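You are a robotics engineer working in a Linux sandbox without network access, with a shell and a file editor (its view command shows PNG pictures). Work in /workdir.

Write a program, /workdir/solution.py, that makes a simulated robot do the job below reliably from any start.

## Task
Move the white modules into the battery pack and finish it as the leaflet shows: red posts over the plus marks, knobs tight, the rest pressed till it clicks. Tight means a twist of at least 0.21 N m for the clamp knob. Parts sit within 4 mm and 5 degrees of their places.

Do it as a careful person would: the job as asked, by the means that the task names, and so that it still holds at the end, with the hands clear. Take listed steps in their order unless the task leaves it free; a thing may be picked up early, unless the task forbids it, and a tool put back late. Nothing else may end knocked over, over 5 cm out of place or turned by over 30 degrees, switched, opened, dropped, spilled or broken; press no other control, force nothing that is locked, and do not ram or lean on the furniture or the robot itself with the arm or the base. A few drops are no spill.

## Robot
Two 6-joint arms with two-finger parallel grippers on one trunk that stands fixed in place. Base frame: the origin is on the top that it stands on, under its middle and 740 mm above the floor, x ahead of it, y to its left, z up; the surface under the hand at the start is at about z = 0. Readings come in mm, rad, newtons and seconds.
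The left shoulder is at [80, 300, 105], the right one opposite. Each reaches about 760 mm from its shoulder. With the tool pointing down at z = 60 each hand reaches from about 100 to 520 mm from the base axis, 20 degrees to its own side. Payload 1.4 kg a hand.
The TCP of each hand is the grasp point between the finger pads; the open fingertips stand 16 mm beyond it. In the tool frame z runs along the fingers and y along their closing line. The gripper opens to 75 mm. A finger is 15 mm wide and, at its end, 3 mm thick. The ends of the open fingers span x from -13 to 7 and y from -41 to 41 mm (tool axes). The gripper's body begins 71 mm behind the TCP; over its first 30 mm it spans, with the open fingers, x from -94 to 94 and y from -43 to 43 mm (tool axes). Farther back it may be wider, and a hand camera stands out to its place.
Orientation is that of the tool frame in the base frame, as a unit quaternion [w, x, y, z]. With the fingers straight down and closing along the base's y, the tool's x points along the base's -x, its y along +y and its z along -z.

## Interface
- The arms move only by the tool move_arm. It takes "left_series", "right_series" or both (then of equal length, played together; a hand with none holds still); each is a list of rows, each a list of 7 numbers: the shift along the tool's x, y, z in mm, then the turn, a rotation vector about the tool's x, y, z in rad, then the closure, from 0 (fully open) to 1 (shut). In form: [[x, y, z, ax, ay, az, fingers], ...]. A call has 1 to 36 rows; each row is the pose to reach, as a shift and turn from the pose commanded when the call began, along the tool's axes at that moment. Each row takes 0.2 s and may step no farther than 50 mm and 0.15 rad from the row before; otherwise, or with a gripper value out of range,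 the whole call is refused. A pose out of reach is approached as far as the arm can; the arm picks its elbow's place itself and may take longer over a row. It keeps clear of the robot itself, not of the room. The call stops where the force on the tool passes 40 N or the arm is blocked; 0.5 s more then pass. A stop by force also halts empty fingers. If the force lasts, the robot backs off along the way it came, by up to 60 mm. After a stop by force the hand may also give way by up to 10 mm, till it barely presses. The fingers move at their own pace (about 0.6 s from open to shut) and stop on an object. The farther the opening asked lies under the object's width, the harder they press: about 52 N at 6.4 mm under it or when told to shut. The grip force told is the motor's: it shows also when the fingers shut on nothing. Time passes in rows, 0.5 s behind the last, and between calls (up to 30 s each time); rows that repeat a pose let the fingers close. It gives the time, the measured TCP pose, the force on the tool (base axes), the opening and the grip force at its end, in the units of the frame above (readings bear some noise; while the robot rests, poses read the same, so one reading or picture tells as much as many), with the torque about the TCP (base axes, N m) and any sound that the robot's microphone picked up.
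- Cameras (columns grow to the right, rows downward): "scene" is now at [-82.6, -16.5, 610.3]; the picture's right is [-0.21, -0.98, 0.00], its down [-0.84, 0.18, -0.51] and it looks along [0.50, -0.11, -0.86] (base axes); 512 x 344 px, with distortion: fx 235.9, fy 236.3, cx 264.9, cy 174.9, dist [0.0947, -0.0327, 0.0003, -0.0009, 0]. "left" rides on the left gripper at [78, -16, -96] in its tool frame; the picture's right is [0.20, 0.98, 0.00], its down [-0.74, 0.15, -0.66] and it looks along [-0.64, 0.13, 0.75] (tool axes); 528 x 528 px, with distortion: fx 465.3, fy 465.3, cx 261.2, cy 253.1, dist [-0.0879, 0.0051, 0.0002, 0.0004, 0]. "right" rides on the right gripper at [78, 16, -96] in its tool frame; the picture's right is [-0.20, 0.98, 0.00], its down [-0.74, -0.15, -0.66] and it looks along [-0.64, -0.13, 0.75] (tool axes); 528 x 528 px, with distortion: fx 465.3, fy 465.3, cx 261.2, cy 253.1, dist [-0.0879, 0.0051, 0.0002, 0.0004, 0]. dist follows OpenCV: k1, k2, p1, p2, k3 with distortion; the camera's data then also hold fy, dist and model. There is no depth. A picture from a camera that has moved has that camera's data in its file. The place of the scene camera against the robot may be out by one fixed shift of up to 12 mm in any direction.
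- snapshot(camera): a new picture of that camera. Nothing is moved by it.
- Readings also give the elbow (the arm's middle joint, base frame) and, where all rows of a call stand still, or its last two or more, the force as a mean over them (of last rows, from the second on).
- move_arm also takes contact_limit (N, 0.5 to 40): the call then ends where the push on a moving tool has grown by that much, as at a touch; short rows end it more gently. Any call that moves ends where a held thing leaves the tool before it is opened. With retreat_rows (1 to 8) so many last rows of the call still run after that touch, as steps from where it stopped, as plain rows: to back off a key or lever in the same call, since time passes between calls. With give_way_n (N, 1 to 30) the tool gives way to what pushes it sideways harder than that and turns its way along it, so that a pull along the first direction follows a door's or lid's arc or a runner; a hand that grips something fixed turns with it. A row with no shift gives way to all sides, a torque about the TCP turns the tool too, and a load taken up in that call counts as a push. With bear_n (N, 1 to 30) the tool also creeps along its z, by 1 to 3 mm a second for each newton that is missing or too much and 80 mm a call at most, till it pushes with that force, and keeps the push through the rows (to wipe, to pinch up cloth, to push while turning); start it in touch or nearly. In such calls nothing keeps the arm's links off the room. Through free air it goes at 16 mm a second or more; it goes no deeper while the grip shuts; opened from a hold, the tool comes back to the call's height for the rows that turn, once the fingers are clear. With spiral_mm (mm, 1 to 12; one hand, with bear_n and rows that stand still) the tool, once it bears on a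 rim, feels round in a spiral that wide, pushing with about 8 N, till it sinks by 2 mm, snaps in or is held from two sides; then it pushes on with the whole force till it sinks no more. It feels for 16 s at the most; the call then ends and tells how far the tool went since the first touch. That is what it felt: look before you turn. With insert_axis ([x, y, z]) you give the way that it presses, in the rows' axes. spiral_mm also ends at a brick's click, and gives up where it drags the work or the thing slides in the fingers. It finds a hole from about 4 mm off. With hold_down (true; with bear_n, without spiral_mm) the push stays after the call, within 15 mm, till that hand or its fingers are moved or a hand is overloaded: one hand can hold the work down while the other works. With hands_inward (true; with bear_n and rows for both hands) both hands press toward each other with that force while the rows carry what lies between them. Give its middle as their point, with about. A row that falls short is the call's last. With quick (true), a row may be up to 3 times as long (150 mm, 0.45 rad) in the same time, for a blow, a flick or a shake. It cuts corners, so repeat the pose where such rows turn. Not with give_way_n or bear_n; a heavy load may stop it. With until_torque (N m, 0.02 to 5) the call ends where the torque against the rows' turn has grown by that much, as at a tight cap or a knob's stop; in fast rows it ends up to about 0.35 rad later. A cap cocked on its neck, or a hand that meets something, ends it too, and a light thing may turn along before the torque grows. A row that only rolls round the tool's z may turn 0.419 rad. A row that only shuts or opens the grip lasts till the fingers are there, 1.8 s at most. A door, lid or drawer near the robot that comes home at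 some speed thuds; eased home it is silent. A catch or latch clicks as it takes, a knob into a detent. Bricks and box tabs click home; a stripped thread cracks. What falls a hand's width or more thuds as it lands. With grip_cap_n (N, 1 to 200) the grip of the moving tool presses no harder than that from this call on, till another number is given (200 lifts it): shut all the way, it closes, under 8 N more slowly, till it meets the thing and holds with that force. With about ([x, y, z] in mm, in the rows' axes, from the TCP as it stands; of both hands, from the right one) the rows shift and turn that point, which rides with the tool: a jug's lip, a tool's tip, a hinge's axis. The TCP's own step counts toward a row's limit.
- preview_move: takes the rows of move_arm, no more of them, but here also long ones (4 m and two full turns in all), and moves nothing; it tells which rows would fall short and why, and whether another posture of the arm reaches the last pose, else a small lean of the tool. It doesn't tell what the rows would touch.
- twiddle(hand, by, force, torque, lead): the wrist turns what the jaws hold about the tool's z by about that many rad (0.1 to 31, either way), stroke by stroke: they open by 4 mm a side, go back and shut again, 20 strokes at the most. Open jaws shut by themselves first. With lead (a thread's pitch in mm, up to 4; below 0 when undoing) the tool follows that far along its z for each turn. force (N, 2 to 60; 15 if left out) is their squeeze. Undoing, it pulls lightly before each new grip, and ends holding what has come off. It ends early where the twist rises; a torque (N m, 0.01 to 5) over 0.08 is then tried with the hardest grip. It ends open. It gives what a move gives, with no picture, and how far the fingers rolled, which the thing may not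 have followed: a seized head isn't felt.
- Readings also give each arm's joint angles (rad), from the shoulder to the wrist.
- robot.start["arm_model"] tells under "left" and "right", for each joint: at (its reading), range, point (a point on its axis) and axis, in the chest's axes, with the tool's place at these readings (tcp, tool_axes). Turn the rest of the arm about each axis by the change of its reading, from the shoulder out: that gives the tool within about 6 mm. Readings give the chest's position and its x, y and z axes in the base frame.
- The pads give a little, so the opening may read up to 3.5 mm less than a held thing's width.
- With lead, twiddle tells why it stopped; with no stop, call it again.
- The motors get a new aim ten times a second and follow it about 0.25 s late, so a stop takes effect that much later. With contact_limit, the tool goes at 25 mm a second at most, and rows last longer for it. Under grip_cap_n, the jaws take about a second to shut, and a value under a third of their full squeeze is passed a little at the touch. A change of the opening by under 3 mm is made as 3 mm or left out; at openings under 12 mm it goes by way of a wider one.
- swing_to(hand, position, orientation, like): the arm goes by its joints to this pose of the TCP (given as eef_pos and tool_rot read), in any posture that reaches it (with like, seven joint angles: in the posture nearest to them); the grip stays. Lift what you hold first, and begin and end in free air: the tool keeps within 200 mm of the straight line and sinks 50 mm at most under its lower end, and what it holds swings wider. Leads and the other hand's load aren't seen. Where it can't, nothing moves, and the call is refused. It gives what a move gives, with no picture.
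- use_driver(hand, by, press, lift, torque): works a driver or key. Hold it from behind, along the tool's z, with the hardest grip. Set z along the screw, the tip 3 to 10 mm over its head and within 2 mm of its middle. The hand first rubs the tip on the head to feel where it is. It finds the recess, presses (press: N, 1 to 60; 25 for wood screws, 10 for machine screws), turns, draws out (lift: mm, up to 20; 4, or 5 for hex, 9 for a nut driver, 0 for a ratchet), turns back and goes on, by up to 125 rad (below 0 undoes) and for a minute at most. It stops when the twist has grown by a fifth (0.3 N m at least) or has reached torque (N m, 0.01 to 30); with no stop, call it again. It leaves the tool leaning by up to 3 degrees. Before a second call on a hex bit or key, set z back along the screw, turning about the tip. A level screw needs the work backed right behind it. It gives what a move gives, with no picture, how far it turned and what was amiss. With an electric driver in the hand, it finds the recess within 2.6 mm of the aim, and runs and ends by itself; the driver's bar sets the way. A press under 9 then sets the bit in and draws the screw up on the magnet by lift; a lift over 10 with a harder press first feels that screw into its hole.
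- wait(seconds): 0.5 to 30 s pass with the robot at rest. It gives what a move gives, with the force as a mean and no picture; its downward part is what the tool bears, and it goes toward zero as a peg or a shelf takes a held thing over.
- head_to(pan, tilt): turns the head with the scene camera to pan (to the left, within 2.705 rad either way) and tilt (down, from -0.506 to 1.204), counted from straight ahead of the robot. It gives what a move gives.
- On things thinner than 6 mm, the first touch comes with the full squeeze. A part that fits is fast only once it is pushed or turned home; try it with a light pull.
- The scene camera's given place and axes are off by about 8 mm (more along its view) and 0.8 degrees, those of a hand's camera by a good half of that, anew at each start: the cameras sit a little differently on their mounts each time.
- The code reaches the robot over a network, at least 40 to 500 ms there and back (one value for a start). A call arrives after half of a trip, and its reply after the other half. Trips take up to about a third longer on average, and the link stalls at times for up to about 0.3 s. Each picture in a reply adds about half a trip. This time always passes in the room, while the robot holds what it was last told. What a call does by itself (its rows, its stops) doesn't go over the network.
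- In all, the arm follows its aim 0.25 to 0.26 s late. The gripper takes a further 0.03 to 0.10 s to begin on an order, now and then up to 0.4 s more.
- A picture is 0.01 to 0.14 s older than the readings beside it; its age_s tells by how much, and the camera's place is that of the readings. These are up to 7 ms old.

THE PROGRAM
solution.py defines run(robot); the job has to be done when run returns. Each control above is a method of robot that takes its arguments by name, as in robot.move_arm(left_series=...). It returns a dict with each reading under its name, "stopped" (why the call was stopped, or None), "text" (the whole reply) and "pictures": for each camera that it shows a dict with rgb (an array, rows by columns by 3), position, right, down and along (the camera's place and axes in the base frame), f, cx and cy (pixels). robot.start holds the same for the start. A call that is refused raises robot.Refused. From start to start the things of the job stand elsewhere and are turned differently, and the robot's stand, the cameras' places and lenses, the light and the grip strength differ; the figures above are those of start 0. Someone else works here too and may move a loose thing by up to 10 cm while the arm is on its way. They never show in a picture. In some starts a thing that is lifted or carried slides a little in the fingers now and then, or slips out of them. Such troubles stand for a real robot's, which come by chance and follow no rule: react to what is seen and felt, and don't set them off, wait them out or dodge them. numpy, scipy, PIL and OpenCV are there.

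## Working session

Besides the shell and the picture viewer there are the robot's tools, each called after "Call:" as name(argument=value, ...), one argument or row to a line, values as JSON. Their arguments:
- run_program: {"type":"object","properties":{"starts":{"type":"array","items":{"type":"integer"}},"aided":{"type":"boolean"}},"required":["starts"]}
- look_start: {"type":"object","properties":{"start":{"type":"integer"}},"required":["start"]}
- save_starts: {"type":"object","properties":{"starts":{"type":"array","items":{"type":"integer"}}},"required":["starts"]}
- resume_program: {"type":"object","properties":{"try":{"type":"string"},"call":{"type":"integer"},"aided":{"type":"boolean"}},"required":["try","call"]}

Start 0 reads:
t: 0.0
left_eef_pos: [400.6, 292.4, 117.9]
left_tool_rot: [0.004, -0.003, 1.0, -0.01]
left_contact_force: [-0.2, 0.3, -0.5]
left_torque: [-0.02, -0.01, 0.03]
left_finger_gap: 75.0
left_grasp_force: 0.0
left_joint angles: [0.01, 0.435, 0.0, 1.321, 1.379, 1.552, 0.017]
left_elbow: [190.9, 299.0, 344.0]
right_eef_pos: [187.8, -630.5, 117.2]
right_tool_rot: [-0.004, 0.01, 1.0, 0.001]
right_contact_force: [-0.9, -1.0, -0.2]
right_torque: [-0.02, 0.0, -0.01]
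right_finger_gap: 75.0
right_grasp_force: 0.0
right_joint angles: [-1.091, 0.396, 0.0, 1.381, 1.37, 1.576, -1.068]
right_elbow: [116.3, -408.0, 349.0]
chest position: [-0.1, -0.1, 105.2]
chest axes: [[1.0, 0.0, 0.0], [0.0, 1.0, 0.0], [0.0, 0.0, 1.0]]
head pan, tilt: [-0.209, 1.031]
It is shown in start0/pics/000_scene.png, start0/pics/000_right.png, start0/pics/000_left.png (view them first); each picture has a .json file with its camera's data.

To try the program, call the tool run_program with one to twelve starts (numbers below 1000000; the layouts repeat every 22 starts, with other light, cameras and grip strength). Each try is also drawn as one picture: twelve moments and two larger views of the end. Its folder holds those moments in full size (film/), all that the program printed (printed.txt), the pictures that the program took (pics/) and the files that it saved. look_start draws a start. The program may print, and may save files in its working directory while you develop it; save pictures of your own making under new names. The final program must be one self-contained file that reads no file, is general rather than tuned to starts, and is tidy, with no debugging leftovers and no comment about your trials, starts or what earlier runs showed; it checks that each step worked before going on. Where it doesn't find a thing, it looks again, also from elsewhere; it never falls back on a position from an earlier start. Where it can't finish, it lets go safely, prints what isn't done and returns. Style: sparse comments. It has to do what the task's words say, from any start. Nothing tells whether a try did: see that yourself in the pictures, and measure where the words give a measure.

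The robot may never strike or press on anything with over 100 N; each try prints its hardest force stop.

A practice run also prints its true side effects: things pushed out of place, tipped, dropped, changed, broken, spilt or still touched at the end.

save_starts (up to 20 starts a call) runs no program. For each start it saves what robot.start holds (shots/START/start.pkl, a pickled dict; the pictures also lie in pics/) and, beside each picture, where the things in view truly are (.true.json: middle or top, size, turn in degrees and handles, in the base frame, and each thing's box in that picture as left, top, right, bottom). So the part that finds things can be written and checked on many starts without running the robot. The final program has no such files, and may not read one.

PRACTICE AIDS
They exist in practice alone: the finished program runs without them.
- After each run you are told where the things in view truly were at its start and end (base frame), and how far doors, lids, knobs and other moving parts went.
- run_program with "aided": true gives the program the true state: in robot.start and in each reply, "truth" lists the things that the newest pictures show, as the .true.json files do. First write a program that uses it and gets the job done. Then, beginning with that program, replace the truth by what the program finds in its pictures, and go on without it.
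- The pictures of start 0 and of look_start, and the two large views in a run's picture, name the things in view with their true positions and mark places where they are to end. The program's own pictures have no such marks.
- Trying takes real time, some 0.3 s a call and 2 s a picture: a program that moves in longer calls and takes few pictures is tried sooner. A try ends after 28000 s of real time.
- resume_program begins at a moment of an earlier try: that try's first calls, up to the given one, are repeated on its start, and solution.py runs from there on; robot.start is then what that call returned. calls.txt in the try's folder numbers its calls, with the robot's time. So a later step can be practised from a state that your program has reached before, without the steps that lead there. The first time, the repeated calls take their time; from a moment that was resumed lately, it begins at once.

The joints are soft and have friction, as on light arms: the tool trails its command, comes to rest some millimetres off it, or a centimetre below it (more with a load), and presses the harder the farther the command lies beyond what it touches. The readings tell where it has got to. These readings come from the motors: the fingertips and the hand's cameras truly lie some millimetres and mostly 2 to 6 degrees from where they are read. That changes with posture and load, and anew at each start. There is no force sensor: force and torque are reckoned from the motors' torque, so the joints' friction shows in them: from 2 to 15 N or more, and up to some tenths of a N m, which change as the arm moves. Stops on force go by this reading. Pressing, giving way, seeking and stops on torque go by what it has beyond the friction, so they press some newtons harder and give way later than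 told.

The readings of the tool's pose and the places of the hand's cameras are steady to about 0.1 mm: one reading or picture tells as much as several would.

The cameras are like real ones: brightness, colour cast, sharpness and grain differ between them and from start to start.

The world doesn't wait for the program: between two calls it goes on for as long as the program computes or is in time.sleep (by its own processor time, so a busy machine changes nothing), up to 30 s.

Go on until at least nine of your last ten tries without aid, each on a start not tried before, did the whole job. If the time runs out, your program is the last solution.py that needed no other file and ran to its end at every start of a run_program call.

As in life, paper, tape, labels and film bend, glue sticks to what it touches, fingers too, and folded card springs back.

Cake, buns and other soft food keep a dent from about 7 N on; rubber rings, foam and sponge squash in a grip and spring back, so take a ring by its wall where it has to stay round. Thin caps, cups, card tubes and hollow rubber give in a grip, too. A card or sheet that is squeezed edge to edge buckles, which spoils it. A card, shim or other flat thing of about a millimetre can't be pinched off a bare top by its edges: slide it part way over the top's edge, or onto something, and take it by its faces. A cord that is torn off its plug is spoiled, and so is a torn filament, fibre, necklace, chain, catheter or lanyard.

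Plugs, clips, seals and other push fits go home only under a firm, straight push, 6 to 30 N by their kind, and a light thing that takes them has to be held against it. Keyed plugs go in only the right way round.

```bash
cd /workdir; ls -laR . | head -50; cat start0/pics/*.json; nproc; free -g; python3 -c "import cv2, scipy, numpy; print(cv2.__version__, scipy.__version__, numpy.__version__)"
```

```text
.:
total 16
drwxr-xr-x  4 agent agent 4096 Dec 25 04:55 .
drwxr-xr-x 22 root  root  4096 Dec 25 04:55 ..
drwxr-xr-x  2 agent agent 4096 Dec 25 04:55 pics
drwxr-xr-x  3 agent agent 4096 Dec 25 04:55 start0

./pics:
total 8
drwxr-xr-x 2 agent agent 4096 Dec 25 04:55 .
drwxr-xr-x 4 agent agent 4096 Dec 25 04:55 ..

./start0:
total 12
drwxr-xr-x 3 agent agent 4096 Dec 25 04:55 .
drwxr-xr-x 4 agent agent 4096 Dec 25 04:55 ..
drwxr-xr-x 2 agent agent 4096 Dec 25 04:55 pics

./start0/pics:
total 864
drwxr-xr-x 2 agent agent   4096 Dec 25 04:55 .
drwxr-xr-x 3 agent agent   4096 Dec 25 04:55 ..
-rw-r--r-- 1 agent agent    274 Jan  1  1970 000_left.json
-rw-r--r-- 1 agent agent 341675 Jan  1  1970 000_left.png
-rw-r--r-- 1 agent agent    274 Jan  1  1970 000_right.json
-rw-r--r-- 1 agent agent 276879 Jan  1  1970 000_right.png
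-rw-r--r-- 1 agent agent    275 Jan  1  1970 000_scene.json
-rw-r--r-- 1 agent agent 240468 Jan  1  1970 000_scene.png
{"position": [321.5, 277.9, 212.9], "right": [-0.2074, 0.9781, -0.0199], "down": [0.7326, 0.1688, 0.6594], "along": [0.6483, 0.1222, -0.7516], "f": 465.3, "cx": 261.2, "cy": 253.1, "fy": 465.3, "dist": [-0.0879, 0.0051, 0.0002, 0.0004, 0], "model": "radial", "age_s": 0.046}{"position": [110.8, -612.8, 215.9], "right": [0.2253, 0.9743, 0.0001], "down": [0.7385, -0.171, 0.6522], "along": [0.6355, -0.1468, -0.7581], "f": 465.3, "cx": 261.2, "cy": 253.1, "fy": 465.3, "dist": [-0.0879, 0.0051, 0.0002, 0.0004, 0], "model": "radial", "age_s": 0.022}{"position": [-82.6, -16.5, 610.3], "right": [-0.2076, -0.9782, 0.0], "down": [-0.8398, 0.1782, -0.5128], "along": [0.5016, -0.1065, -0.8585], "f": 235.9, "cx": 264.9, "cy": 174.9, "fy": 236.3, "dist": [0.0947, -0.0327, 0.0003, -0.0009, 0], "model": "radial", "age_s": 0.026}2
               total        used        free      shared  buff/cache   available
Mem:               3           0           3           0           0           3
Swap:              0           0           0
4.12.0 1.16.1 2.3.5
```

View /workdir/start0/pics/000_scene.png

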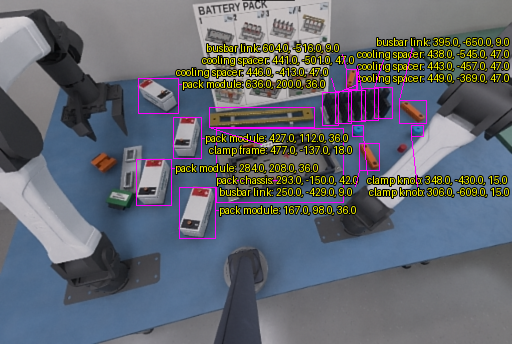

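View /workdir/start0/pics/000_left.png

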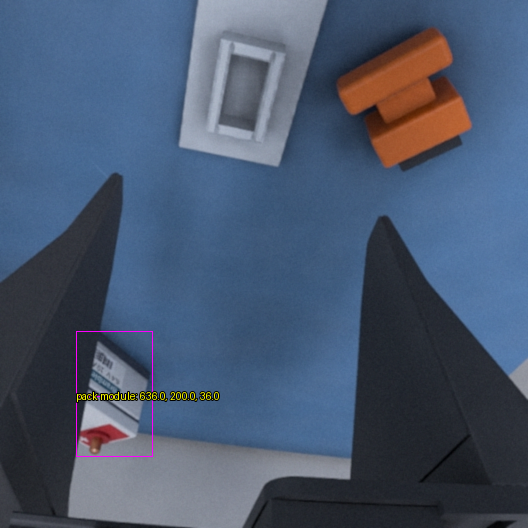

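View /workdir/start0/pics/000_right.png

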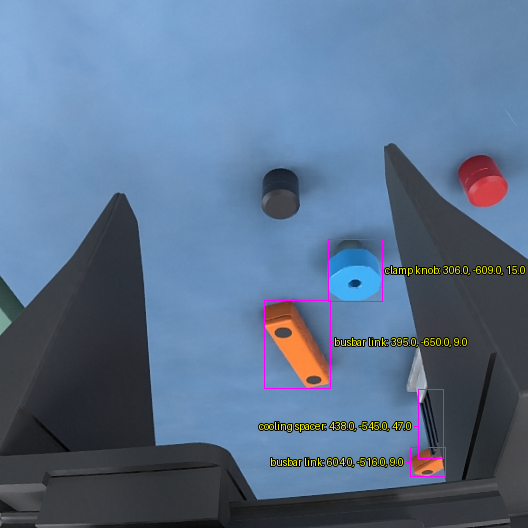

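Call:
save_starts(
  starts=[0,1,2,3,4,5,6,7,8,9,10,11,12,13,14,15,16,17,18,19],
)

```text
shots/0: start.pkl, pics/000_scene.true.json, pics/000_right.true.json, pics/000_left.true.json
shots/1: start.pkl, pics/000_scene.true.json, pics/000_right.true.json, pics/000_left.true.json
shots/2: start.pkl, pics/000_scene.true.json, pics/000_right.true.json, pics/000_left.true.json
shots/3: start.pkl, pics/000_scene.true.json, pics/000_right.true.json, pics/000_left.true.json
shots/4: start.pkl, pics/000_scene.true.json, pics/000_right.true.json, pics/000_left.true.json
shots/5: start.pkl, pics/000_scene.true.json, pics/000_right.true.json, pics/000_left.true.json
shots/6: start.pkl, pics/000_scene.true.json, pics/000_right.true.json, pics/000_left.true.json
shots/7: start.pkl, pics/000_scene.true.json, pics/000_right.true.json, pics/000_left.true.json
shots/8: start.pkl, pics/000_scene.true.json, pics/000_right.true.json, pics/000_left.true.json
shots/9: start.pkl, pics/000_scene.true.json, pics/000_right.true.json, pics/000_left.true.json
shots/10: start.pkl, pics/000_scene.true.json, pics/000_right.true.json, pics/000_left.true.json
shots/11: start.pkl, pics/000_scene.true.json, pics/000_right.true.json, pics/000_left.true.json
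shots/12: start.pkl, pics/000_scene.true.json, pics/000_right.true.json, pics/000_left.true.json
shots/13: start.pkl, pics/000_scene.true.json, pics/000_right.true.json, pics/000_left.true.json
shots/14: start.pkl, pics/000_scene.true.json, pics/000_right.true.json, pics/000_left.true.json
shots/15: start.pkl, pics/000_scene.true.json, pics/000_right.true.json, pics/000_left.true.json
shots/16: start.pkl, pics/000_scene.true.json, pics/000_right.true.json, pics/000_left.true.json
shots/17: start.pkl, pics/000_scene.true.json, pics/000_right.true.json, pics/000_left.true.json
shots/18: start.pkl, pics/000_scene.true.json, pics/000_right.true.json, pics/000_left.true.json
shots/19: start.pkl, pics/000_scene.true.json, pics/000_right.true.json, pics/000_left.true.json
```

Call:
look_start(
  start=1,
)

```text
t: 0.0
left_eef_pos: [399.0, 292.4, 120.1]
left_tool_rot: [-0.001, -0.003, 1.0, -0.011]
left_contact_force: [-0.3, 0.1, 0.2]
left_torque: [-0.02, 0.01, 0.0]
left_finger_gap: 74.9
left_grasp_force: 0.1
left_joint angles: [0.01, 0.436, 0.0, 1.312, 1.395, 1.55, 0.017]
left_elbow: [192.1, 299.0, 343.8]
right_eef_pos: [158.9, -536.9, 124.7]
right_tool_rot: [-0.008, 0.006, 1.0, 0.009]
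right_contact_force: [0.0, 0.5, 0.9]
right_torque: [0.01, 0.02, -0.03]
right_finger_gap: 74.9
right_grasp_force: 0.0
right_joint angles: [-1.026, 0.038, 0.0, 1.789, 1.335, 1.574, -1.014]
right_elbow: [76.1, -326.0, 368.9]
chest position: [-0.1, -0.1, 104.9]
chest axes: [[1.0, 0.0, 0.0], [0.0, 1.0, 0.0], [0.0, 0.0, 1.0]]
head pan, tilt: [-0.269, 0.997]
pictures: runs/002_start1/pics/000_scene.png, runs/002_start1/pics/000_right.png, runs/002_start1/pics/000_left.png
```

```bash
cd /workdir; ls -R shots/0 runs; cat shots/0/pics/000_scene.true.json; python3 -c "
import pickle
d=pickle.load(open('shots/0/start.pkl','rb'))
for k,v in d.items():
    if k=='pictures':
        for c,p in v.items(): print(c,{a:(b if a!='rgb' else b.shape) for a,b in p.items()})
    else: print(k,':',v)
"
```

```text
runs:
002_start1

runs/002_start1:
pics

runs/002_start1/pics:
000_left.json
000_left.png
000_right.json
000_right.png
000_scene.json
000_scene.png

shots/0:
pics
start.pkl

shots/0/pics:
000_left.json
000_left.png
000_left.true.json
000_right.json
000_right.png
000_right.true.json
000_scene.json
000_scene.png
000_scene.true.json
{"time_s": 0.0, "things": [{"name": "pack chassis", "centre": [293.0, -150.0, 42.0], "size": [352.0, 180.0, 84.0], "yaw": 95.0, "tilt": 0, "foot_top_z": [0.0, 84.0], "box": [216, 128, 343, 202]}, {"name": "pack module", "centre": [167.0, 98.0, 36.0], "size": [50.0, 116.0, 72.0], "yaw": -110.0, "tilt": 0, "foot_top_z": [0.0, 72.0], "box": [179, 187, 215, 238]}, {"name": "pack module", "centre": [284.0, 208.0, 36.0], "size": [50.0, 116.0, 72.0], "yaw": -100.0, "tilt": 0, "foot_top_z": [0.0, 72.0], "box": [136, 159, 171, 205]}, {"name": "pack module", "centre": [427.0, 112.0, 36.0], "size": [50.0, 116.0, 72.0], "yaw": -103.0, "tilt": 0, "foot_top_z": [0.0, 72.0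], "box": [173, 117, 201, 158]}, {"name": "pack module", "centre": [636.0, 200.0, 36.0], "size": [50.0, 116.0, 72.0], "yaw": -49.0, "tilt": 0, "foot_top_z": [0.0, 72.0], "box": [138, 78, 178, 113]}, {"name": "cooling spacer", "centre": [449.0, -369.0, 47.0], "size": [13.0, 95.0, 81.0], "yaw": -94.0, "tilt": 0, "foot_top_z": [6.0, 87.0], "box": [322, 92, 338, 125]}, {"name": "cooling spacer", "centre": [446.0, -413.0, 47.0], "size": [13.0, 95.0, 81.0], "yaw": -94.0, "tilt": 0, "foot_top_z": [6.0, 87.0], "box": [335, 91, 351, 123]}, {"name": "cooling spacer", "centre": [443.0, -457.0, 47.0], "size": [13.0, 95.0, 81.0], "yaw": -94.0, "tilt": 0, "foot_top_z": [6.0, 87.0], "box": [348, 90, 365, 121]}, {"name": "cooling spacer", "centre": [441.0, -501.0, 47.0], "size": [13.0, 95.0, 81.0], "yaw": -94.0, "tilt": 0, "foot_top_z": [6.0, 87.0], "box": [361, 88, 378, 120]}, {"name": "cooling spacer", "centre": [438.0, -545.0, 47.0], "size": [13.0, 95.0, 81.0], "yaw": -94.0, "tilt": 0, "foot_top_z": [6.0, 87.0], "box": [374, 87, 392, 118]}, {"name": "clamp frame", "centre": [477.0, -137.0, 18.0], "size": [352.0, 54.0, 8.0], "yaw": -97.0, "tilt": 0, "foot_top_z": [14.0, 22.0], "box": [209, 107, 314, 127]}, {"name": "clamp knob", "centre": [348.0, -430.0, 15.0], "size": [30.0, 29.0, 30.0], "yaw": 135.0, "tilt": 0, "foot_top_z": [0.0, 30.0], "box": [352, 125, 363, 136]}, {"name": "clamp knob", "centre": [306.0, -609.0, 15.0], "size": [30.0, 29.0, 30.0], "yaw": 11.0, "tilt": 0, "foot_top_z": [0.0, 30.0], "box": [411, 125, 423, 136]}, {"name": "busbar link", "centre": [395.0, -650.0, 9.0], "size": [88.0, 20.0, 18.0], "yaw": -166.0, "tilt": 0, "foot_top_z": [0.0, 18.0], "box": [399, 100, 426, 123]}, {"name": "busbar link", "centre": [250.0, -429.0, 9.0], "size": [88.0, 20.0, 18.0], "yaw":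 -180.0, "tilt": 0, "foot_top_z": [0.0, 18.0], "box": [359, 143, 379, 170]}, {"name": "busbar link", "centre": [604.0, -516.0, 9.0], "size": [88.0, 20.0, 18.0], "yaw": 148.0, "tilt": 0, "foot_top_z": [0.0, 18.0], "box": [346, 69, 356, 89]}]}stopped : None
text : t: 0.0
left_eef_pos: [400.6, 292.4, 117.9]
left_tool_rot: [0.004, -0.003, 1.0, -0.01]
left_contact_force: [-0.2, 0.3, -0.5]
left_torque: [-0.02, -0.01, 0.03]
left_finger_gap: 75.0
left_grasp_force: 0.0
left_joint angles: [0.01, 0.435, 0.0, 1.321, 1.379, 1.552, 0.017]
left_elbow: [190.9, 299.0, 344.0]
right_eef_pos: [187.8, -630.5, 117.2]
right_tool_rot: [-0.004, 0.01, 1.0, 0.001]
right_contact_force: [-0.9, -1.0, -0.2]
right_torque: [-0.02, 0.0, -0.01]
right_finger_gap: 75.0
right_grasp_force: 0.0
right_joint angles: [-1.091, 0.396, 0.0, 1.381, 1.37, 1.576, -1.068]
right_elbow: [116.3, -408.0, 349.0]
chest position: [-0.1, -0.1, 105.2]
chest axes: [[1.0, 0.0, 0.0], [0.0, 1.0, 0.0], [0.0, 0.0, 1.0]]
head pan, tilt: [-0.209, 1.031]
t : 0.0
left_eef_pos : [400.6, 292.4, 117.9]
left_tool_rot : [0.004, -0.003, 1.0, -0.01]
left_contact_force : [-0.2, 0.3, -0.5]
left_torque : [-0.02, -0.01, 0.03]
left_finger_gap : 75.0
left_grasp_force : 0.0
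left_joint angles : [0.01, 0.435, 0.0, 1.321, 1.379, 1.552, 0.017]
left_elbow : [190.9, 299.0, 344.0]
right_eef_pos : [187.8, -630.5, 117.2]
right_tool_rot : [-0.004, 0.01, 1.0, 0.001]
right_contact_force : [-0.9, -1.0, -0.2]
right_torque : [-0.02, 0.0, -0.01]
right_finger_gap : 75.0
right_grasp_force : 0.0
right_joint angles : [-1.091, 0.396, 0.0, 1.381, 1.37, 1.576, -1.068]
right_elbow : [116.3, -408.0, 349.0]
chest position : [-0.1, -0.1, 105.2]
chest axes : [[1.0, 0.0, 0.0], [0.0, 1.0, 0.0], [0.0, 0.0, 1.0]]
head pan, tilt : [-0.209, 1.031]
scene {'position': array([-82.6, -16.5, 610.3]), 'right': array([-0.2076, -0.9782,  0.    ]), 'down': array([-0.8398,  0.1782, -0.5128]), 'along': array([ 0.5016, -0.1065, -0.8585]), 'f': 235.9, 'cx': 264.9, 'cy': 174.9, 'fy': 236.3, 'dist': array([ 0.0947, -0.0327,  0.0003, -0.0009,  0.    ]), 'model': 'radial', 'age_s': 0.026, 'rgb': (344, 512, 3)}
right {'position': array([ 110.8, -612.8,  215.9]), 'right': array([2.253e-01, 9.743e-01, 1.000e-04]), 'down': array([ 0.7385, -0.171 ,  0.6522]), 'along': array([ 0.6355, -0.1468, -0.7581]), 'f': 465.3, 'cx': 261.2, 'cy': 253.1, 'fy': 465.3, 'dist': array([-0.0879,  0.0051,  0.0002,  0.0004,  0.    ]), 'model': 'radial', 'age_s': 0.022, 'rgb': (528, 528, 3)}
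left {'position': array([321.5, 277.9, 212.9]), 'right': array([-0.2074,  0.9781, -0.0199]), 'down': array([0.7326, 0.1688, 0.6594]), 'along': array([ 0.6483,  0.1222, -0.7516]), 'f': 465.3, 'cx': 261.2, 'cy': 253.1, 'fy': 465.3, 'dist': array([-0.0879,  0.0051,  0.0002,  0.0004,  0.    ]), 'model': 'radial', 'age_s': 0.046, 'rgb': (528, 528, 3)}
arm_model : {'left': {'at': [0.01065, 0.43459, 0.0, 1.32139, 1.37846, 1.55212, 0.01728], 'range': [[-2.58309, 3.01942], [-1.53589, 2.05949], [0.0, 0.0], [0.03491, 3.05433], [-1.53589, 1.53589], [0.03491, 3.10669], [-2.05949, 2.05949]], 'point': [[60.0, 300.0, -40.9], [80.0, 299.8, 0.0], [80.0, 299.8, 0.0], [191.2, 298.6, 239.5], [443.0, 295.9, 253.4], [483.0, 295.5, 179.6], [443.8, 295.2, 144.1]], 'axis': [[0.0, 0.0, -1.0], [0.0107, 0.9999, 0.0], [0.0, 0.0, 0.0], [0.0107, 0.9999, 0.0], [0.0107, 0.9999, 0.0], [0.9999, -0.0107, 0.0071], [-0.0069, 0.0187, 0.9998]], 'slides': [False, False, False, False, False, False, False], 'tcp': [400.7, 292.5, 12.8], 'tool_axes': [[-1.0, -0.0066, -0.0068], [-0.0065, 0.9998, -0.0188], [0.0069, -0.0187, -0.9998]]}, 'right': {'at': [-1.09013, 0.39654, 0.0, 1.38021, 1.36921, 1.57586, -1.06867], 'range': [[-2.58309, 3.01942], [-1.53589, 2.05949], [0.0, 0.0], [0.03491, 3.05433], [-1.53589, 1.53589], [0.03491, 3.10669], [-2.05949, 2.05949]], 'point': [[60.0, -300.0, -40.9], [69.3, -317.7, 0.0], [69.3, -317.7, 0.0], [116.4, -408.1, 243.5], [233.0, -631.7, 252.2], [251.1, -666.4, 178.0], [232.6, -631.3, 142.9]], 'axis': [[0.0, 0.0, 1.0], [0.8867, 0.4623, 0.0], [0.0, 0.0, 0.0], [0.8867, 0.4623, 0.0], [0.8867, 0.4623, 0.0], [-0.4623, 0.8867, 0.0044], [-0.0065, 0.0016, -1.0]], 'slides': [False, False, False, False, False, False, False], 'tcp': [187.7, -630.2, 12.2], 'tool_axes': [[-0.9998, 0.0214, 0.0065],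 [0.0214, 0.9998, 0.0015], [-0.0065, 0.0016, -1.0]]}}
```

View /workdir/runs/002_start1/pics/000_scene.png

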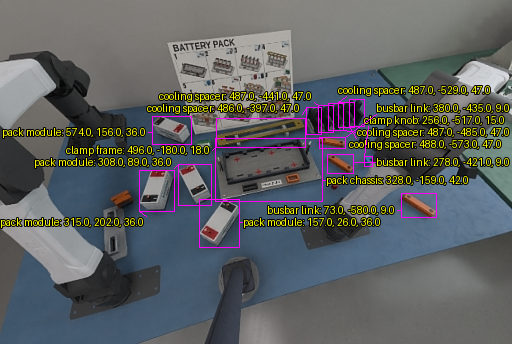

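```bash
cd /workdir; mkdir -p v; python3 -c "
import cv2
for s in (0,1):
    im=cv2.imread(f'shots/{s}/pics/000_scene.png')
    cv2.imwrite(f'v/s{s}.png',cv2.resize(im[0:260,60:460],None,fx=4,fy=4,interpolation=cv2.INTER_CUBIC))
import numpy as np
ims=[cv2.imread(f'shots/{s}/pics/000_scene.png') for s in range(20)]
print([i.shape for i in ims])
ims=[cv2.resize(i,(512,344)) for i in ims]
cv2.imwrite('v/all1.png',np.vstack([np.hstack(ims[r*3:r*3+3]) for r in range(0,3)]))
cv2.imwrite('v/all2.png',np.vstack([np.hstack(ims[r*3:r*3+3]) for r in range(3,6)]))
"
```

```text
[(344, 512, 3), (344, 512, 3), (344, 512, 3), (344, 512, 3), (344, 512, 3), (344, 512, 3), (344, 512, 3), (344, 512, 3), (344, 512, 3), (344, 512, 3), (344, 512, 3), (344, 512, 3), (344, 512, 3), (344, 512, 3), (344, 512, 3), (344, 512, 3), (344, 512, 3), (344, 512, 3), (344, 512, 3), (344, 512, 3)]
```

View /workdir/v/s0.png

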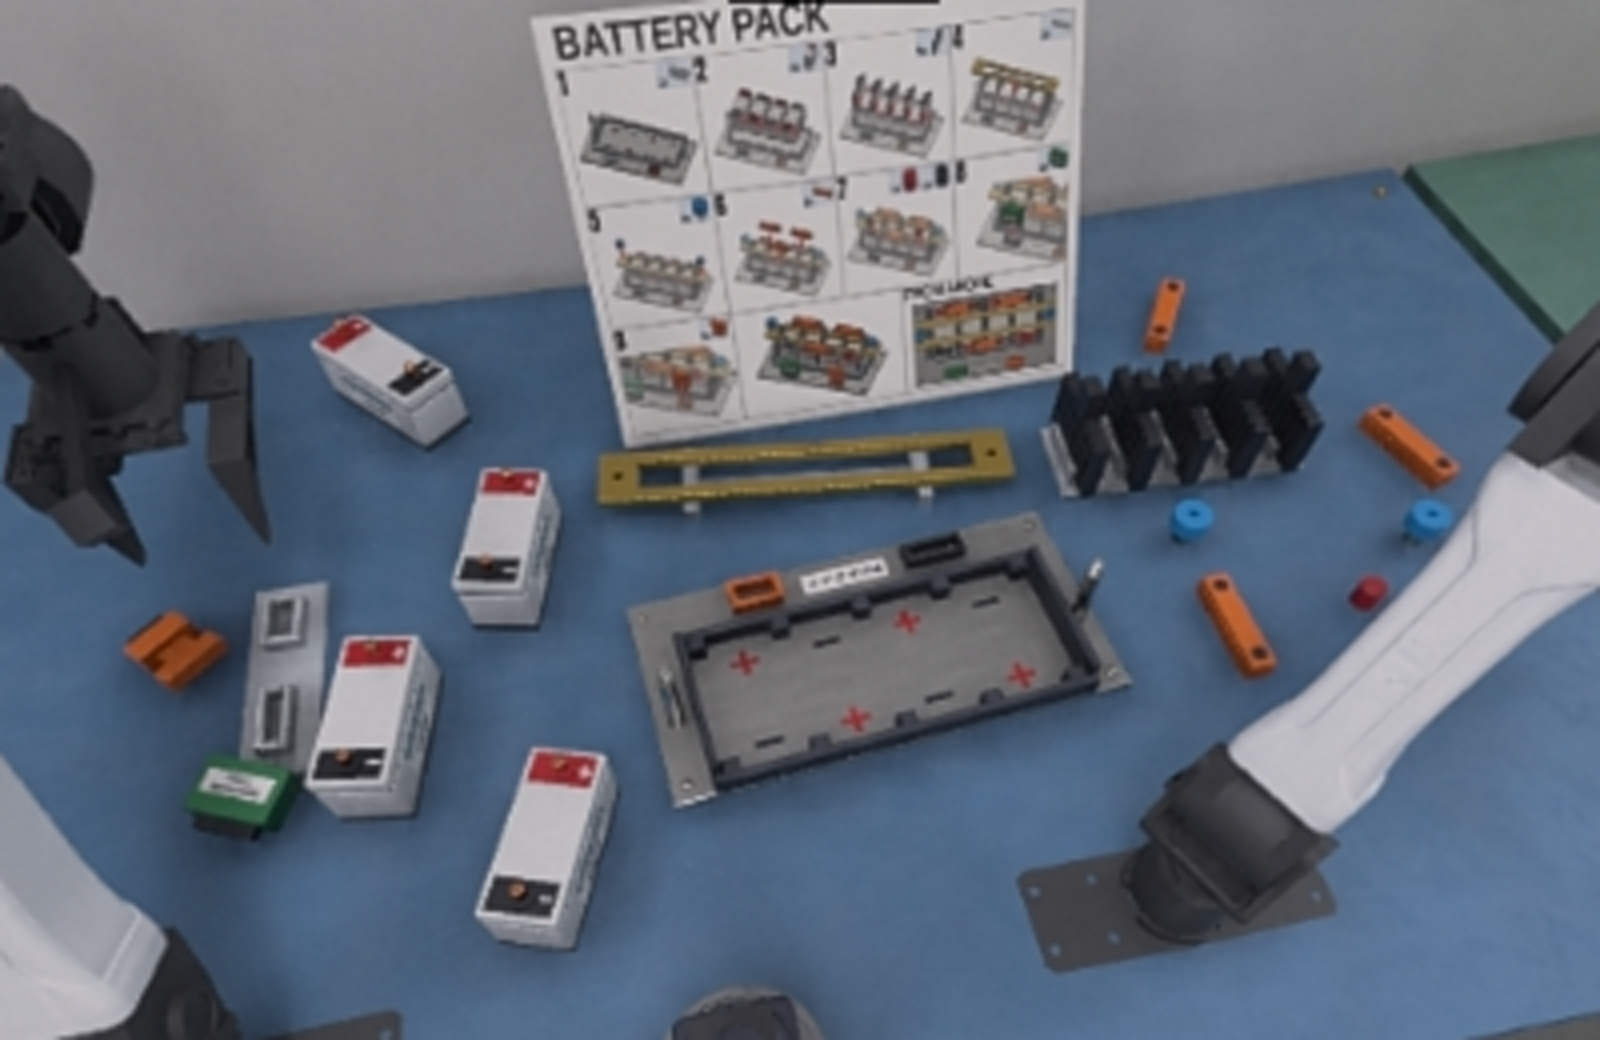

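View /workdir/v/all1.png

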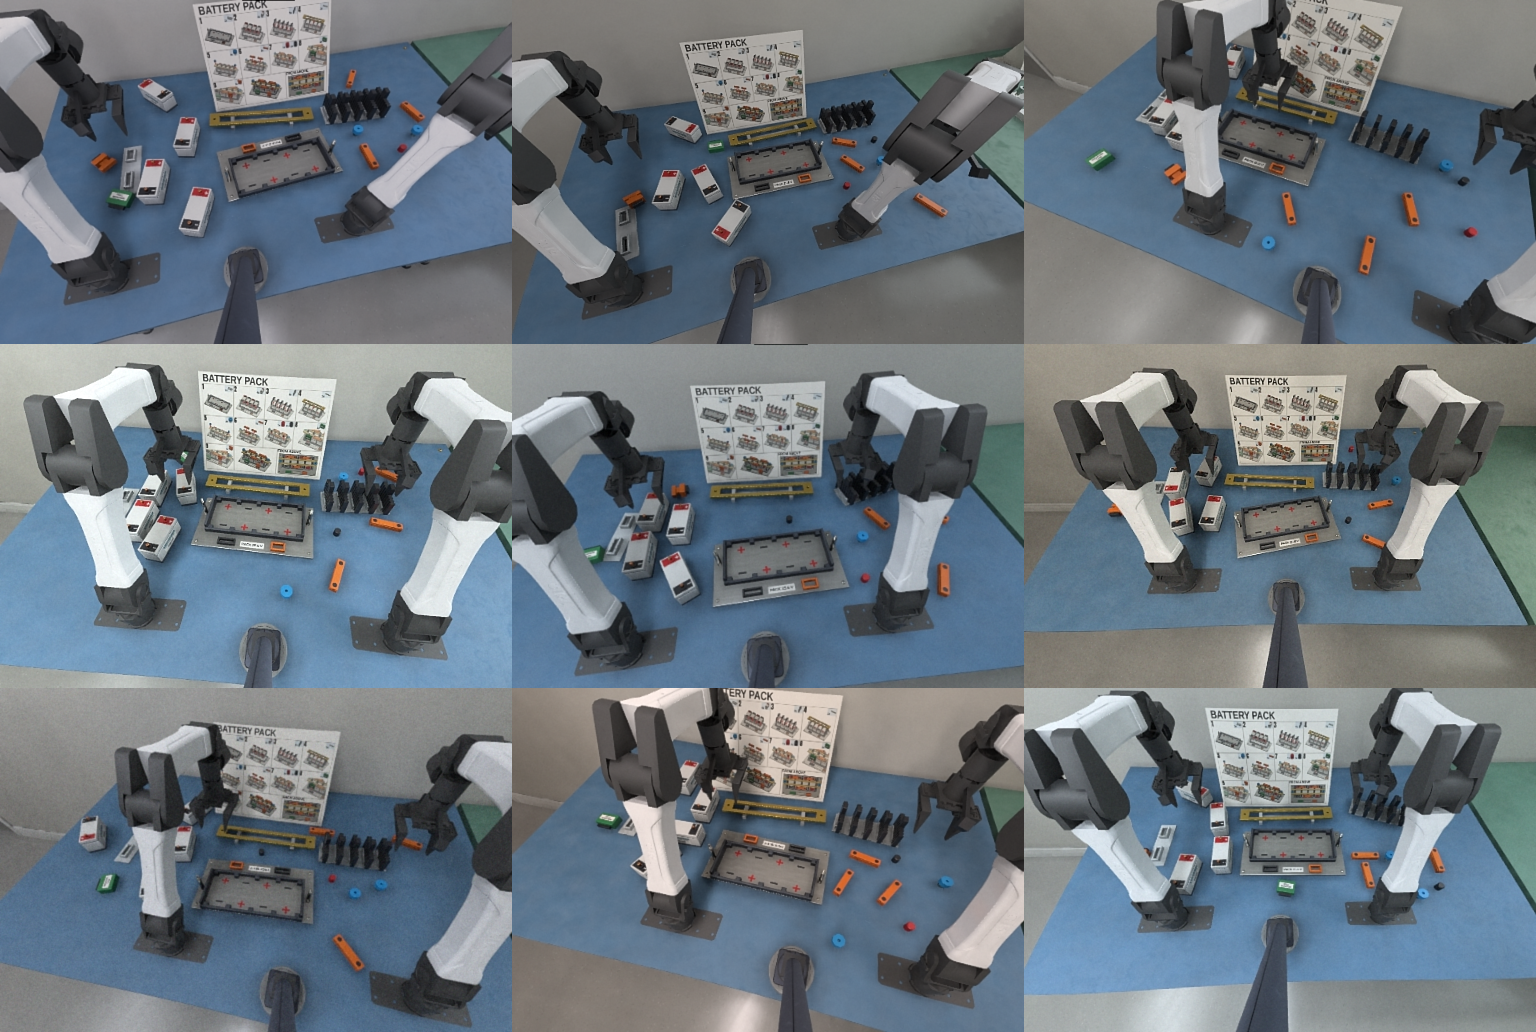

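View /workdir/v/all2.png

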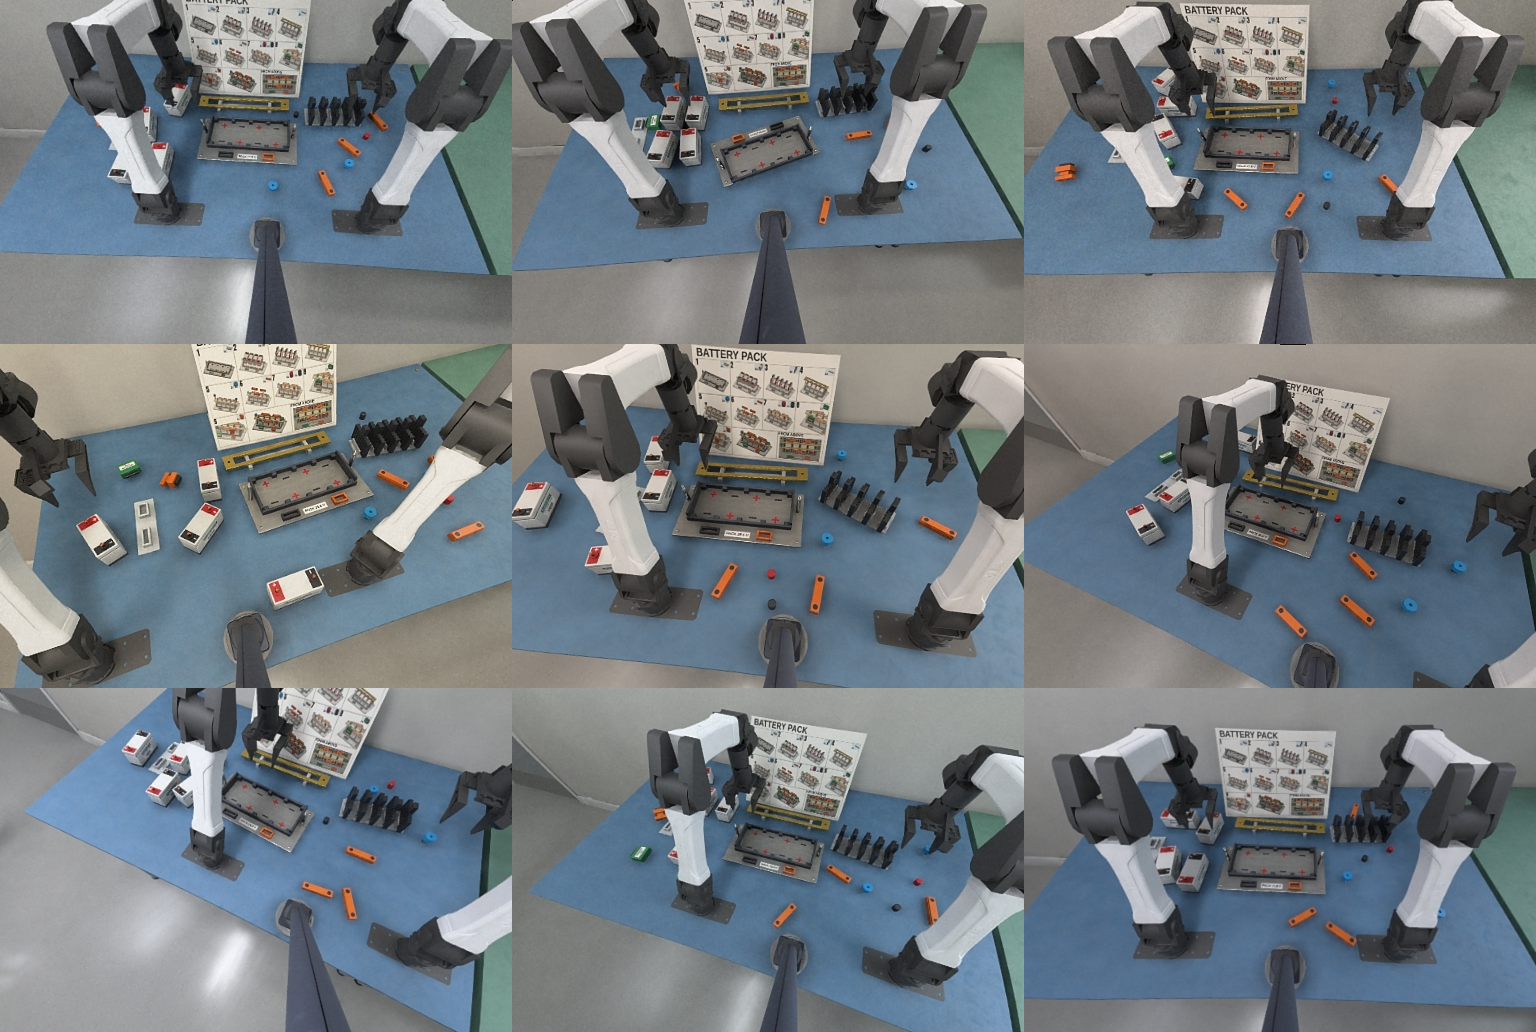

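```bash
cd /workdir; python3 -c "
import json,pickle
for s in range(20):
    T={}
    for c in ('scene','left','right'):
        for t in json.load(open(f'shots/{s}/pics/000_{c}.true.json'))['things']:
            T[(t['name'],tuple(t['centre']))]=t
    d=pickle.load(open(f'shots/{s}/start.pkl','rb'))
    print('---',s,d['left_eef_pos'],d['right_eef_pos'],d['head pan, tilt'],d['pictures']['scene']['position'],d['pictures']['scene']['f'], d['chest position'], d['arm_model']['left']['point'][0])
    by={}
    for (n,c),t in T.items(): by.setdefault(n,[]).append((int(c[0]),int(c[1]),int(t['yaw'])))
    for n,v in by.items(): print('  ',n,v)
"
```

```text
--- 0 [400.6, 292.4, 117.9] [187.8, -630.5, 117.2] [-0.209, 1.031] [-82.6 -16.5 610.3] 235.9 [-0.1, -0.1, 105.2] [60.0, 300.0, -40.9]
   pack chassis [(293, -150, 95)]
   pack module [(167, 98, -110), (284, 208, -100), (427, 112, -103), (636, 200, -49)]
   cooling spacer [(449, -369, -94), (446, -413, -94), (443, -457, -94), (441, -501, -94), (438, -545, -94)]
   clamp frame [(477, -137, -97)]
   clamp knob [(348, -430, 135), (306, -609, 11)]
   busbar link [(395, -650, -166), (250, -429, -180), (604, -516, 148)]
--- 1 [399.0, 292.4, 120.1] [158.9, -536.9, 124.7] [-0.269, 0.997] [-80.8 -21.8 613.1] 203.3 [-0.1, -0.1, 104.9] [60.0, 300.0, -40.9]
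   pack chassis [(328, -159, -91)]
   pack module [(308, 89, -72), (315, 202, -103), (157, 26, 47), (574, 156, 141)]
   cooling spacer [(486, -397, -90), (487, -441, -90), (487, -485, -90), (487, -529, -90), (488, -573, -90)]
   clamp frame [(496, -180, -88)]
   clamp knob [(256, -517, 104), (304, -583, 18)]
   busbar link [(73, -580, 31), (278, -421, 32), (380, -435, -118)]
--- 2 [400.4, 291.9, 114.9] [400.5, -292.6, 122.8] [0.382, 0.995] [-83.7  30.7 613.4] 246.9 [0.0, -0.1, 105.0] [60.0, 300.0, -40.9]
   pack chassis [(334, 282, -89)]
   pack module [(278, 510, -89), (308, 598, -85), (635, 540, 100)]
   cooling spacer [(494, 23, -94), (491, -21, -94), (487, -65, -94), (484, -109, -94), (480, -153, -94)]
   clamp frame [(512, 279, -89)]
   clamp knob [(447, -234, 158), (57, 139, -149)]
   busbar link [(124, -87, 0), (282, -166, -161), (164, 129, -147)]
   terminal cap [(420, -286, -126)]
--- 3 [399.7, 292.0, 115.2] [398.6, -292.7, 122.3] [0.094, 0.958] [-75.3   8.  616.3] 232.7 [0.0, -0.2, 105.1] [60.0, 300.0, -40.9]
   pack chassis [(330, 54, -92)]
   pack module [(249, 310, -99), (302, 388, -91), (450, 296, -73), (434, 390, -90)]
   cooling spacer [(449, -170, -89), (451, -214, -89), (452, -258, -89), (453, -302, -89), (454, -346, -89)]
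   clamp frame [(488, 63, -92)]
   clamp knob [(130, -46, -159), (549, -230, -10)]
   busbar link [(368, -340, -101), (587, -388, 56), (191, -180, 160)]
--- 4 [396.4, 292.4, 117.5] [400.3, -293.6, 122.4] [-0.122, 0.92] [-72.5 -10.6 619.8] 235.0 [0.1, -0.1, 105.0] [60.0, 300.0, -40.9]
   pack chassis [(221, -51, -88)]
   pack module [(204, 203, -63), (283, 314, -87), (377, 221, -92), (433, 311, -95)]
   cooling spacer [(456, -309, -73), (469, -351, -73), (482, -393, -73), (494, -435, -73), (507, -477, -73)]
   clamp frame [(505, -29, -93)]
   clamp knob [(276, -309, -169)]
   busbar link [(347, -381, 28), (135, -476, -29), (342, -555, -132)]
   terminal cap [(373, -106, 103)]
--- 5 [399.5, 291.8, 115.4] [398.9, -292.4, 122.6] [-0.005, 1.03] [-8.070e+01 -5.000e-01  6.104e+02] 193.7 [-0.1, -0.1, 104.9] [60.0, 300.0, -40.9]
   pack chassis [(245, 0, -79)]
   pack module [(279, 252, -94), (267, 356, -71), (479, 304, -102), (411, 406, 94)]
   cooling spacer [(457, -170, -95), (453, -214, -95), (450, -258, -95), (446, -302, -95), (443, -346, -95)]
   clamp frame [(438, 63, -93)]
   clamp knob [(434, -434, -9)]
   busbar link [(329, -353, -78), (175, -301, -118)]
   terminal cap [(262, -224, -121), (631, -296, 157)]
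--- 6 [398.4, 292.2, 108.0] [399.4, -292.4, 122.4] [0.213, 0.937] [-75.3  18.4 618.1] 224.9 [0.1, -0.1, 105.0] [60.0, 300.0, -40.9]
   pack chassis [(258, 122, 93)]
   pack module [(368, 396, -77), (208, 422, -67), (539, 421, -112), (352, 717, 122)]
   cooling spacer [(440, -77, -89), (441, -121, -89), (441, -165, -89), (442, -209, -89), (443, -253, -89)]
   clamp frame [(464, 134, -89)]
   clamp knob [(333, -242, -45), (288, -168, -64)]
   busbar link [(123, -149, -138), (531, -344, 71), (533, -63, 88)]
--- 7 [399.9, 291.9, 115.7] [399.8, -293.3, 122.5] [0.229, 1.023] [-82.1  18.2 611. ] 228.0 [0.1, 0.1, 104.9] [60.0, 300.0, -40.9]
   pack chassis [(272, 122, 89)]
   pack module [(199, 427, -109), (306, 401, 3), (437, 379, -87), (541, 487, -91)]
   cooling spacer [(485, -73, -95), (482, -117, -95), (478, -161, -95), (474, -205, -95), (470, -249, -95)]
   clamp frame [(476, 151, -85)]
   clamp knob [(91, -100, -37), (321, -372, -159)]
   busbar link [(261, -104, -23), (259, -229, -33), (357, -160, -104)]
--- 8 [395.8, 292.7, 124.5] [400.2, -293.7, 122.2] [-0.028, 1.063] [-83.4  -2.1 608. ] 196.3 [0.1, 0.1, 104.9] [60.0, 300.0, -40.9]
   pack chassis [(277, -45, -91)]
   pack module [(256, 189, -87), (188, 292, -96), (407, 219, -81), (540, 329, 151)]
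   cooling spacer [(490, -306, -111), (474, -347, -111), (458, -388, -111), (441, -429, -111), (425, -470, -111)]
   clamp frame [(445, -27, -89)]
   clamp knob [(110, -430, 113), (246, -374, -18)]
   busbar link [(182, -289, -179), (232, -527, 177), (255, -296, -92)]
--- 9 [398.9, 292.1, 114.5] [400.0, -292.8, 122.4] [0.052, 1.114] [-88.    3.9 604.2] 197.8 [0.1, -0.1, 104.9] [60.0, 300.0, -40.9]
   pack chassis [(339, 79, -91)]
   pack module [(221, 360, -87), (207, 456, -92), (495, 361, -99), (368, 448, -77)]
   cooling spacer [(467, -149, -89), (468, -193, -89), (469, -237, -89), (469, -281, -89), (470, -325, -89)]
   clamp frame [(509, 109, -90)]
   clamp knob [(250, -267, 83), (155, -13, 39)]
   busbar link [(326, -282, 44), (449, -405, 27), (181, -190, 20)]
--- 10 [398.7, 291.6, 116.2] [400.5, -291.9, 123.1] [-0.065, 1.121] [-88.7  -4.6 603.6] 192.6 [0.1, -0.1, 104.9] [60.0, 300.0, -40.9]
   pack chassis [(280, 16, 109)]
   pack module [(283, 264, -84), (278, 353, -97), (431, 257, -94), (432, 340, -93)]
   cooling spacer [(454, -217, -84), (459, -261, -84), (464, -304, -84), (469, -348, -84), (473, -392, -84)]
   clamp frame [(492, 11, -87)]
   clamp knob [(106, -433, -137)]
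   busbar link [(44, -161, -22), (313, -328, 96)]
   terminal cap [(242, -543, -51)]
   cell monitor [(411, 420, 2)]
--- 11 [398.2, 291.8, 116.4] [399.1, -292.4, 122.7] [0.014, 1.079] [-84.8   1.  606.7] 205.3 [0.0, -0.1, 105.0] [60.0, 300.0, -40.9]
   pack chassis [(331, 147, -92)]
   pack module [(173, 340, -8), (391, 443, 123), (510, 430, 4), (653, 496, 64)]
   cooling spacer [(433, -137, -126), (407, -173, -126), (381, -208, -126), (355, -244, -126), (329, -279, -126)]
   clamp frame [(504, 150, -86)]
   clamp knob [(221, -122, -87), (662, -171, -4)]
   busbar link [(123, -15, -32), (142, 171, -130), (189, -321, -149)]
--- 12 [400.2, 293.0, 127.1] [188.2, -629.1, 112.8] [-0.305, 1.004] [-82.2 -24.5 612.6] 258.1 [0.1, 0.2, 104.9] [60.0, 300.0, -40.9]
   pack chassis [(332, -266, -88)]
   pack module [(286, 42, -135), (437, -9, -96), (331, 280, -66), (64, -125, 2)]
   cooling spacer [(435, -496, -97), (430, -540, -97), (425, -583, -97), (420, -627, -97), (415, -671, -97)]
   clamp frame [(500, -240, -89)]
   clamp knob [(255, -617, -14), (193, -394, 27)]
   busbar link [(276, -673, 174), (281, -523, 33), (74, -598, -86)]
--- 13 [400.3, 292.9, 116.2] [398.3, -292.7, 123.0] [0.103, 0.986] [-77.5   8.6 614. ] 250.9 [0.0, -0.1, 105.0] [60.0, 300.0, -40.9]
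   pack chassis [(321, 150, -90)]
   pack module [(143, 411, 12), (272, 696, -77), (361, 396, -87), (503, 450, -82)]
   cooling spacer [(429, -102, -119), (408, -141, -119), (387, -179, -119), (365, -218, -119), (344, -257, -119)]
   clamp frame [(479, 145, -88)]
   clamp knob [(583, -140, -64), (255, -93, -79)]
   busbar link [(333, -390, -122), (112, -72, -9), (120, 153, -19)]
--- 14 [399.4, 292.1, 116.4] [400.1, -294.1, 122.3] [0.408, 0.923] [-79.5  34.9 619.3] 233.4 [-0.0, -0.1, 105.0] [60.0, 300.0, -40.9]
   pack chassis [(334, 279, -88)]
   pack module [(154, 597, -27), (295, 586, 81), (429, 506, -87), (639, 540, -1)]
   cooling spacer [(395, -2, -90), (395, -46, -90), (395, -90, -90), (396, -134, -90), (396, -178, -90)]
   clamp frame [(498, 269, -85)]
   clamp knob [(222, -172, 58), (383, -279, 75)]
   busbar link [(290, -46, -121), (72, 83, -109), (162, -58, 69)]
--- 15 [398.7, 291.9, 115.5] [400.7, -293.0, 122.8] [0.45, 1.171] [-99.9  29.1 600.1] 197.3 [0.1, 0.0, 105.0] [60.0, 300.0, -40.9]
   pack chassis [(295, 252, -95)]
   pack module [(217, 576, 92), (330, 768, 99), (254, 490, -104), (370, 600, 96)]
   cooling spacer [(438, -23, -83), (443, -67, -83), (448, -110, -83), (453, -154, -83), (459, -198, -83)]
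   clamp frame [(513, 251, -91)]
   clamp knob [(418, -286, -98), (537, -83, -69)]
   busbar link [(277, -116, -91), (111, -127, -152), (109, -33, 95)]
--- 16 [400.3, 291.9, 115.5] [400.2, -292.5, 121.8] [0.319, 1.023] [-84.1  25.2 611.1] 192.9 [0.0, -0.0, 105.0] [60.0, 300.0, -40.9]
   pack chassis [(329, 146, -89)]
   pack module [(223, 446, 88), (610, 609, -158), (467, 399, -89), (471, 500, -87)]
   cooling spacer [(445, -76, -98), (439, -120, -98), (432, -164, -98), (426, -207, -98), (420, -251, -98)]
   clamp frame [(509, 146, -90)]
   clamp knob [(272, -193, -120), (495, -388, 14)]
   busbar link [(303, -99, -113), (262, -387, -177), (104, 40, 154)]
--- 17 [400.2, 292.2, 116.5] [400.0, -293.2, 124.0] [0.005, 0.965] [-7.550e+01  5.000e-01  6.157e+02] 208.2 [-0.0, -0.0, 105.1] [60.0, 300.0, -40.9]
   pack chassis [(310, 48, -92)]
   pack module [(274, 302, 87), (301, 390, -80), (472, 293, -100), (514, 414, -3)]
   cooling spacer [(481, -185, -89), (482, -229, -89), (482, -273, -89), (483, -317, -89), (483, -361, -89)]
   clamp frame [(507, 34, -94)]
   clamp knob [(275, -199, -110), (159, -442, 91)]
   busbar link [(137, -49, -60), (92, -154, 55), (603, -277, -21)]
--- 18 [400.4, 292.8, 116.6] [188.0, -630.5, 116.2] [-0.232, 1.127] [-91.1 -16.3 603.1] 202.5 [-0.1, -0.0, 104.9] [60.0, 300.0, -40.9]
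   pack chassis [(280, -127, -91)]
   pack module [(249, 110, -86), (301, 200, -87), (460, 117, -82), (442, 203, -98)]
   cooling spacer [(475, -364, -91), (474, -408, -91), (473, -452, -91), (472, -496, -91), (471, -540, -91)]
   clamp frame [(500, -149, -93)]
   clamp knob [(376, -580, -176), (247, -572, -160)]
   busbar link [(226, -473, 30), (316, -407, 176), (454, -640, 90)]
--- 19 [396.9, 291.6, 118.3] [399.9, -292.7, 122.8] [0.37, 1.143] [-95.3  25.  602.1] 193.7 [0.0, 0.2, 105.0] [60.0, 300.0, -40.9]
   pack chassis [(227, 240, -87)]
   pack module [(115, 504, 86), (58, 624, 112), (369, 480, -102)]
   cooling spacer [(376, 18, -95), (372, -25, -95), (368, -69, -95), (365, -113, -95), (361, -157, -95)]
   clamp frame [(388, 246, -92)]
   clamp knob [(250, -171, -180), (-2, -99, 113)]
   busbar link [(288, -287, 46), (-9, 142, 95), (212, -57, -34)]
   terminal cap [(80, -89, 77)]
```

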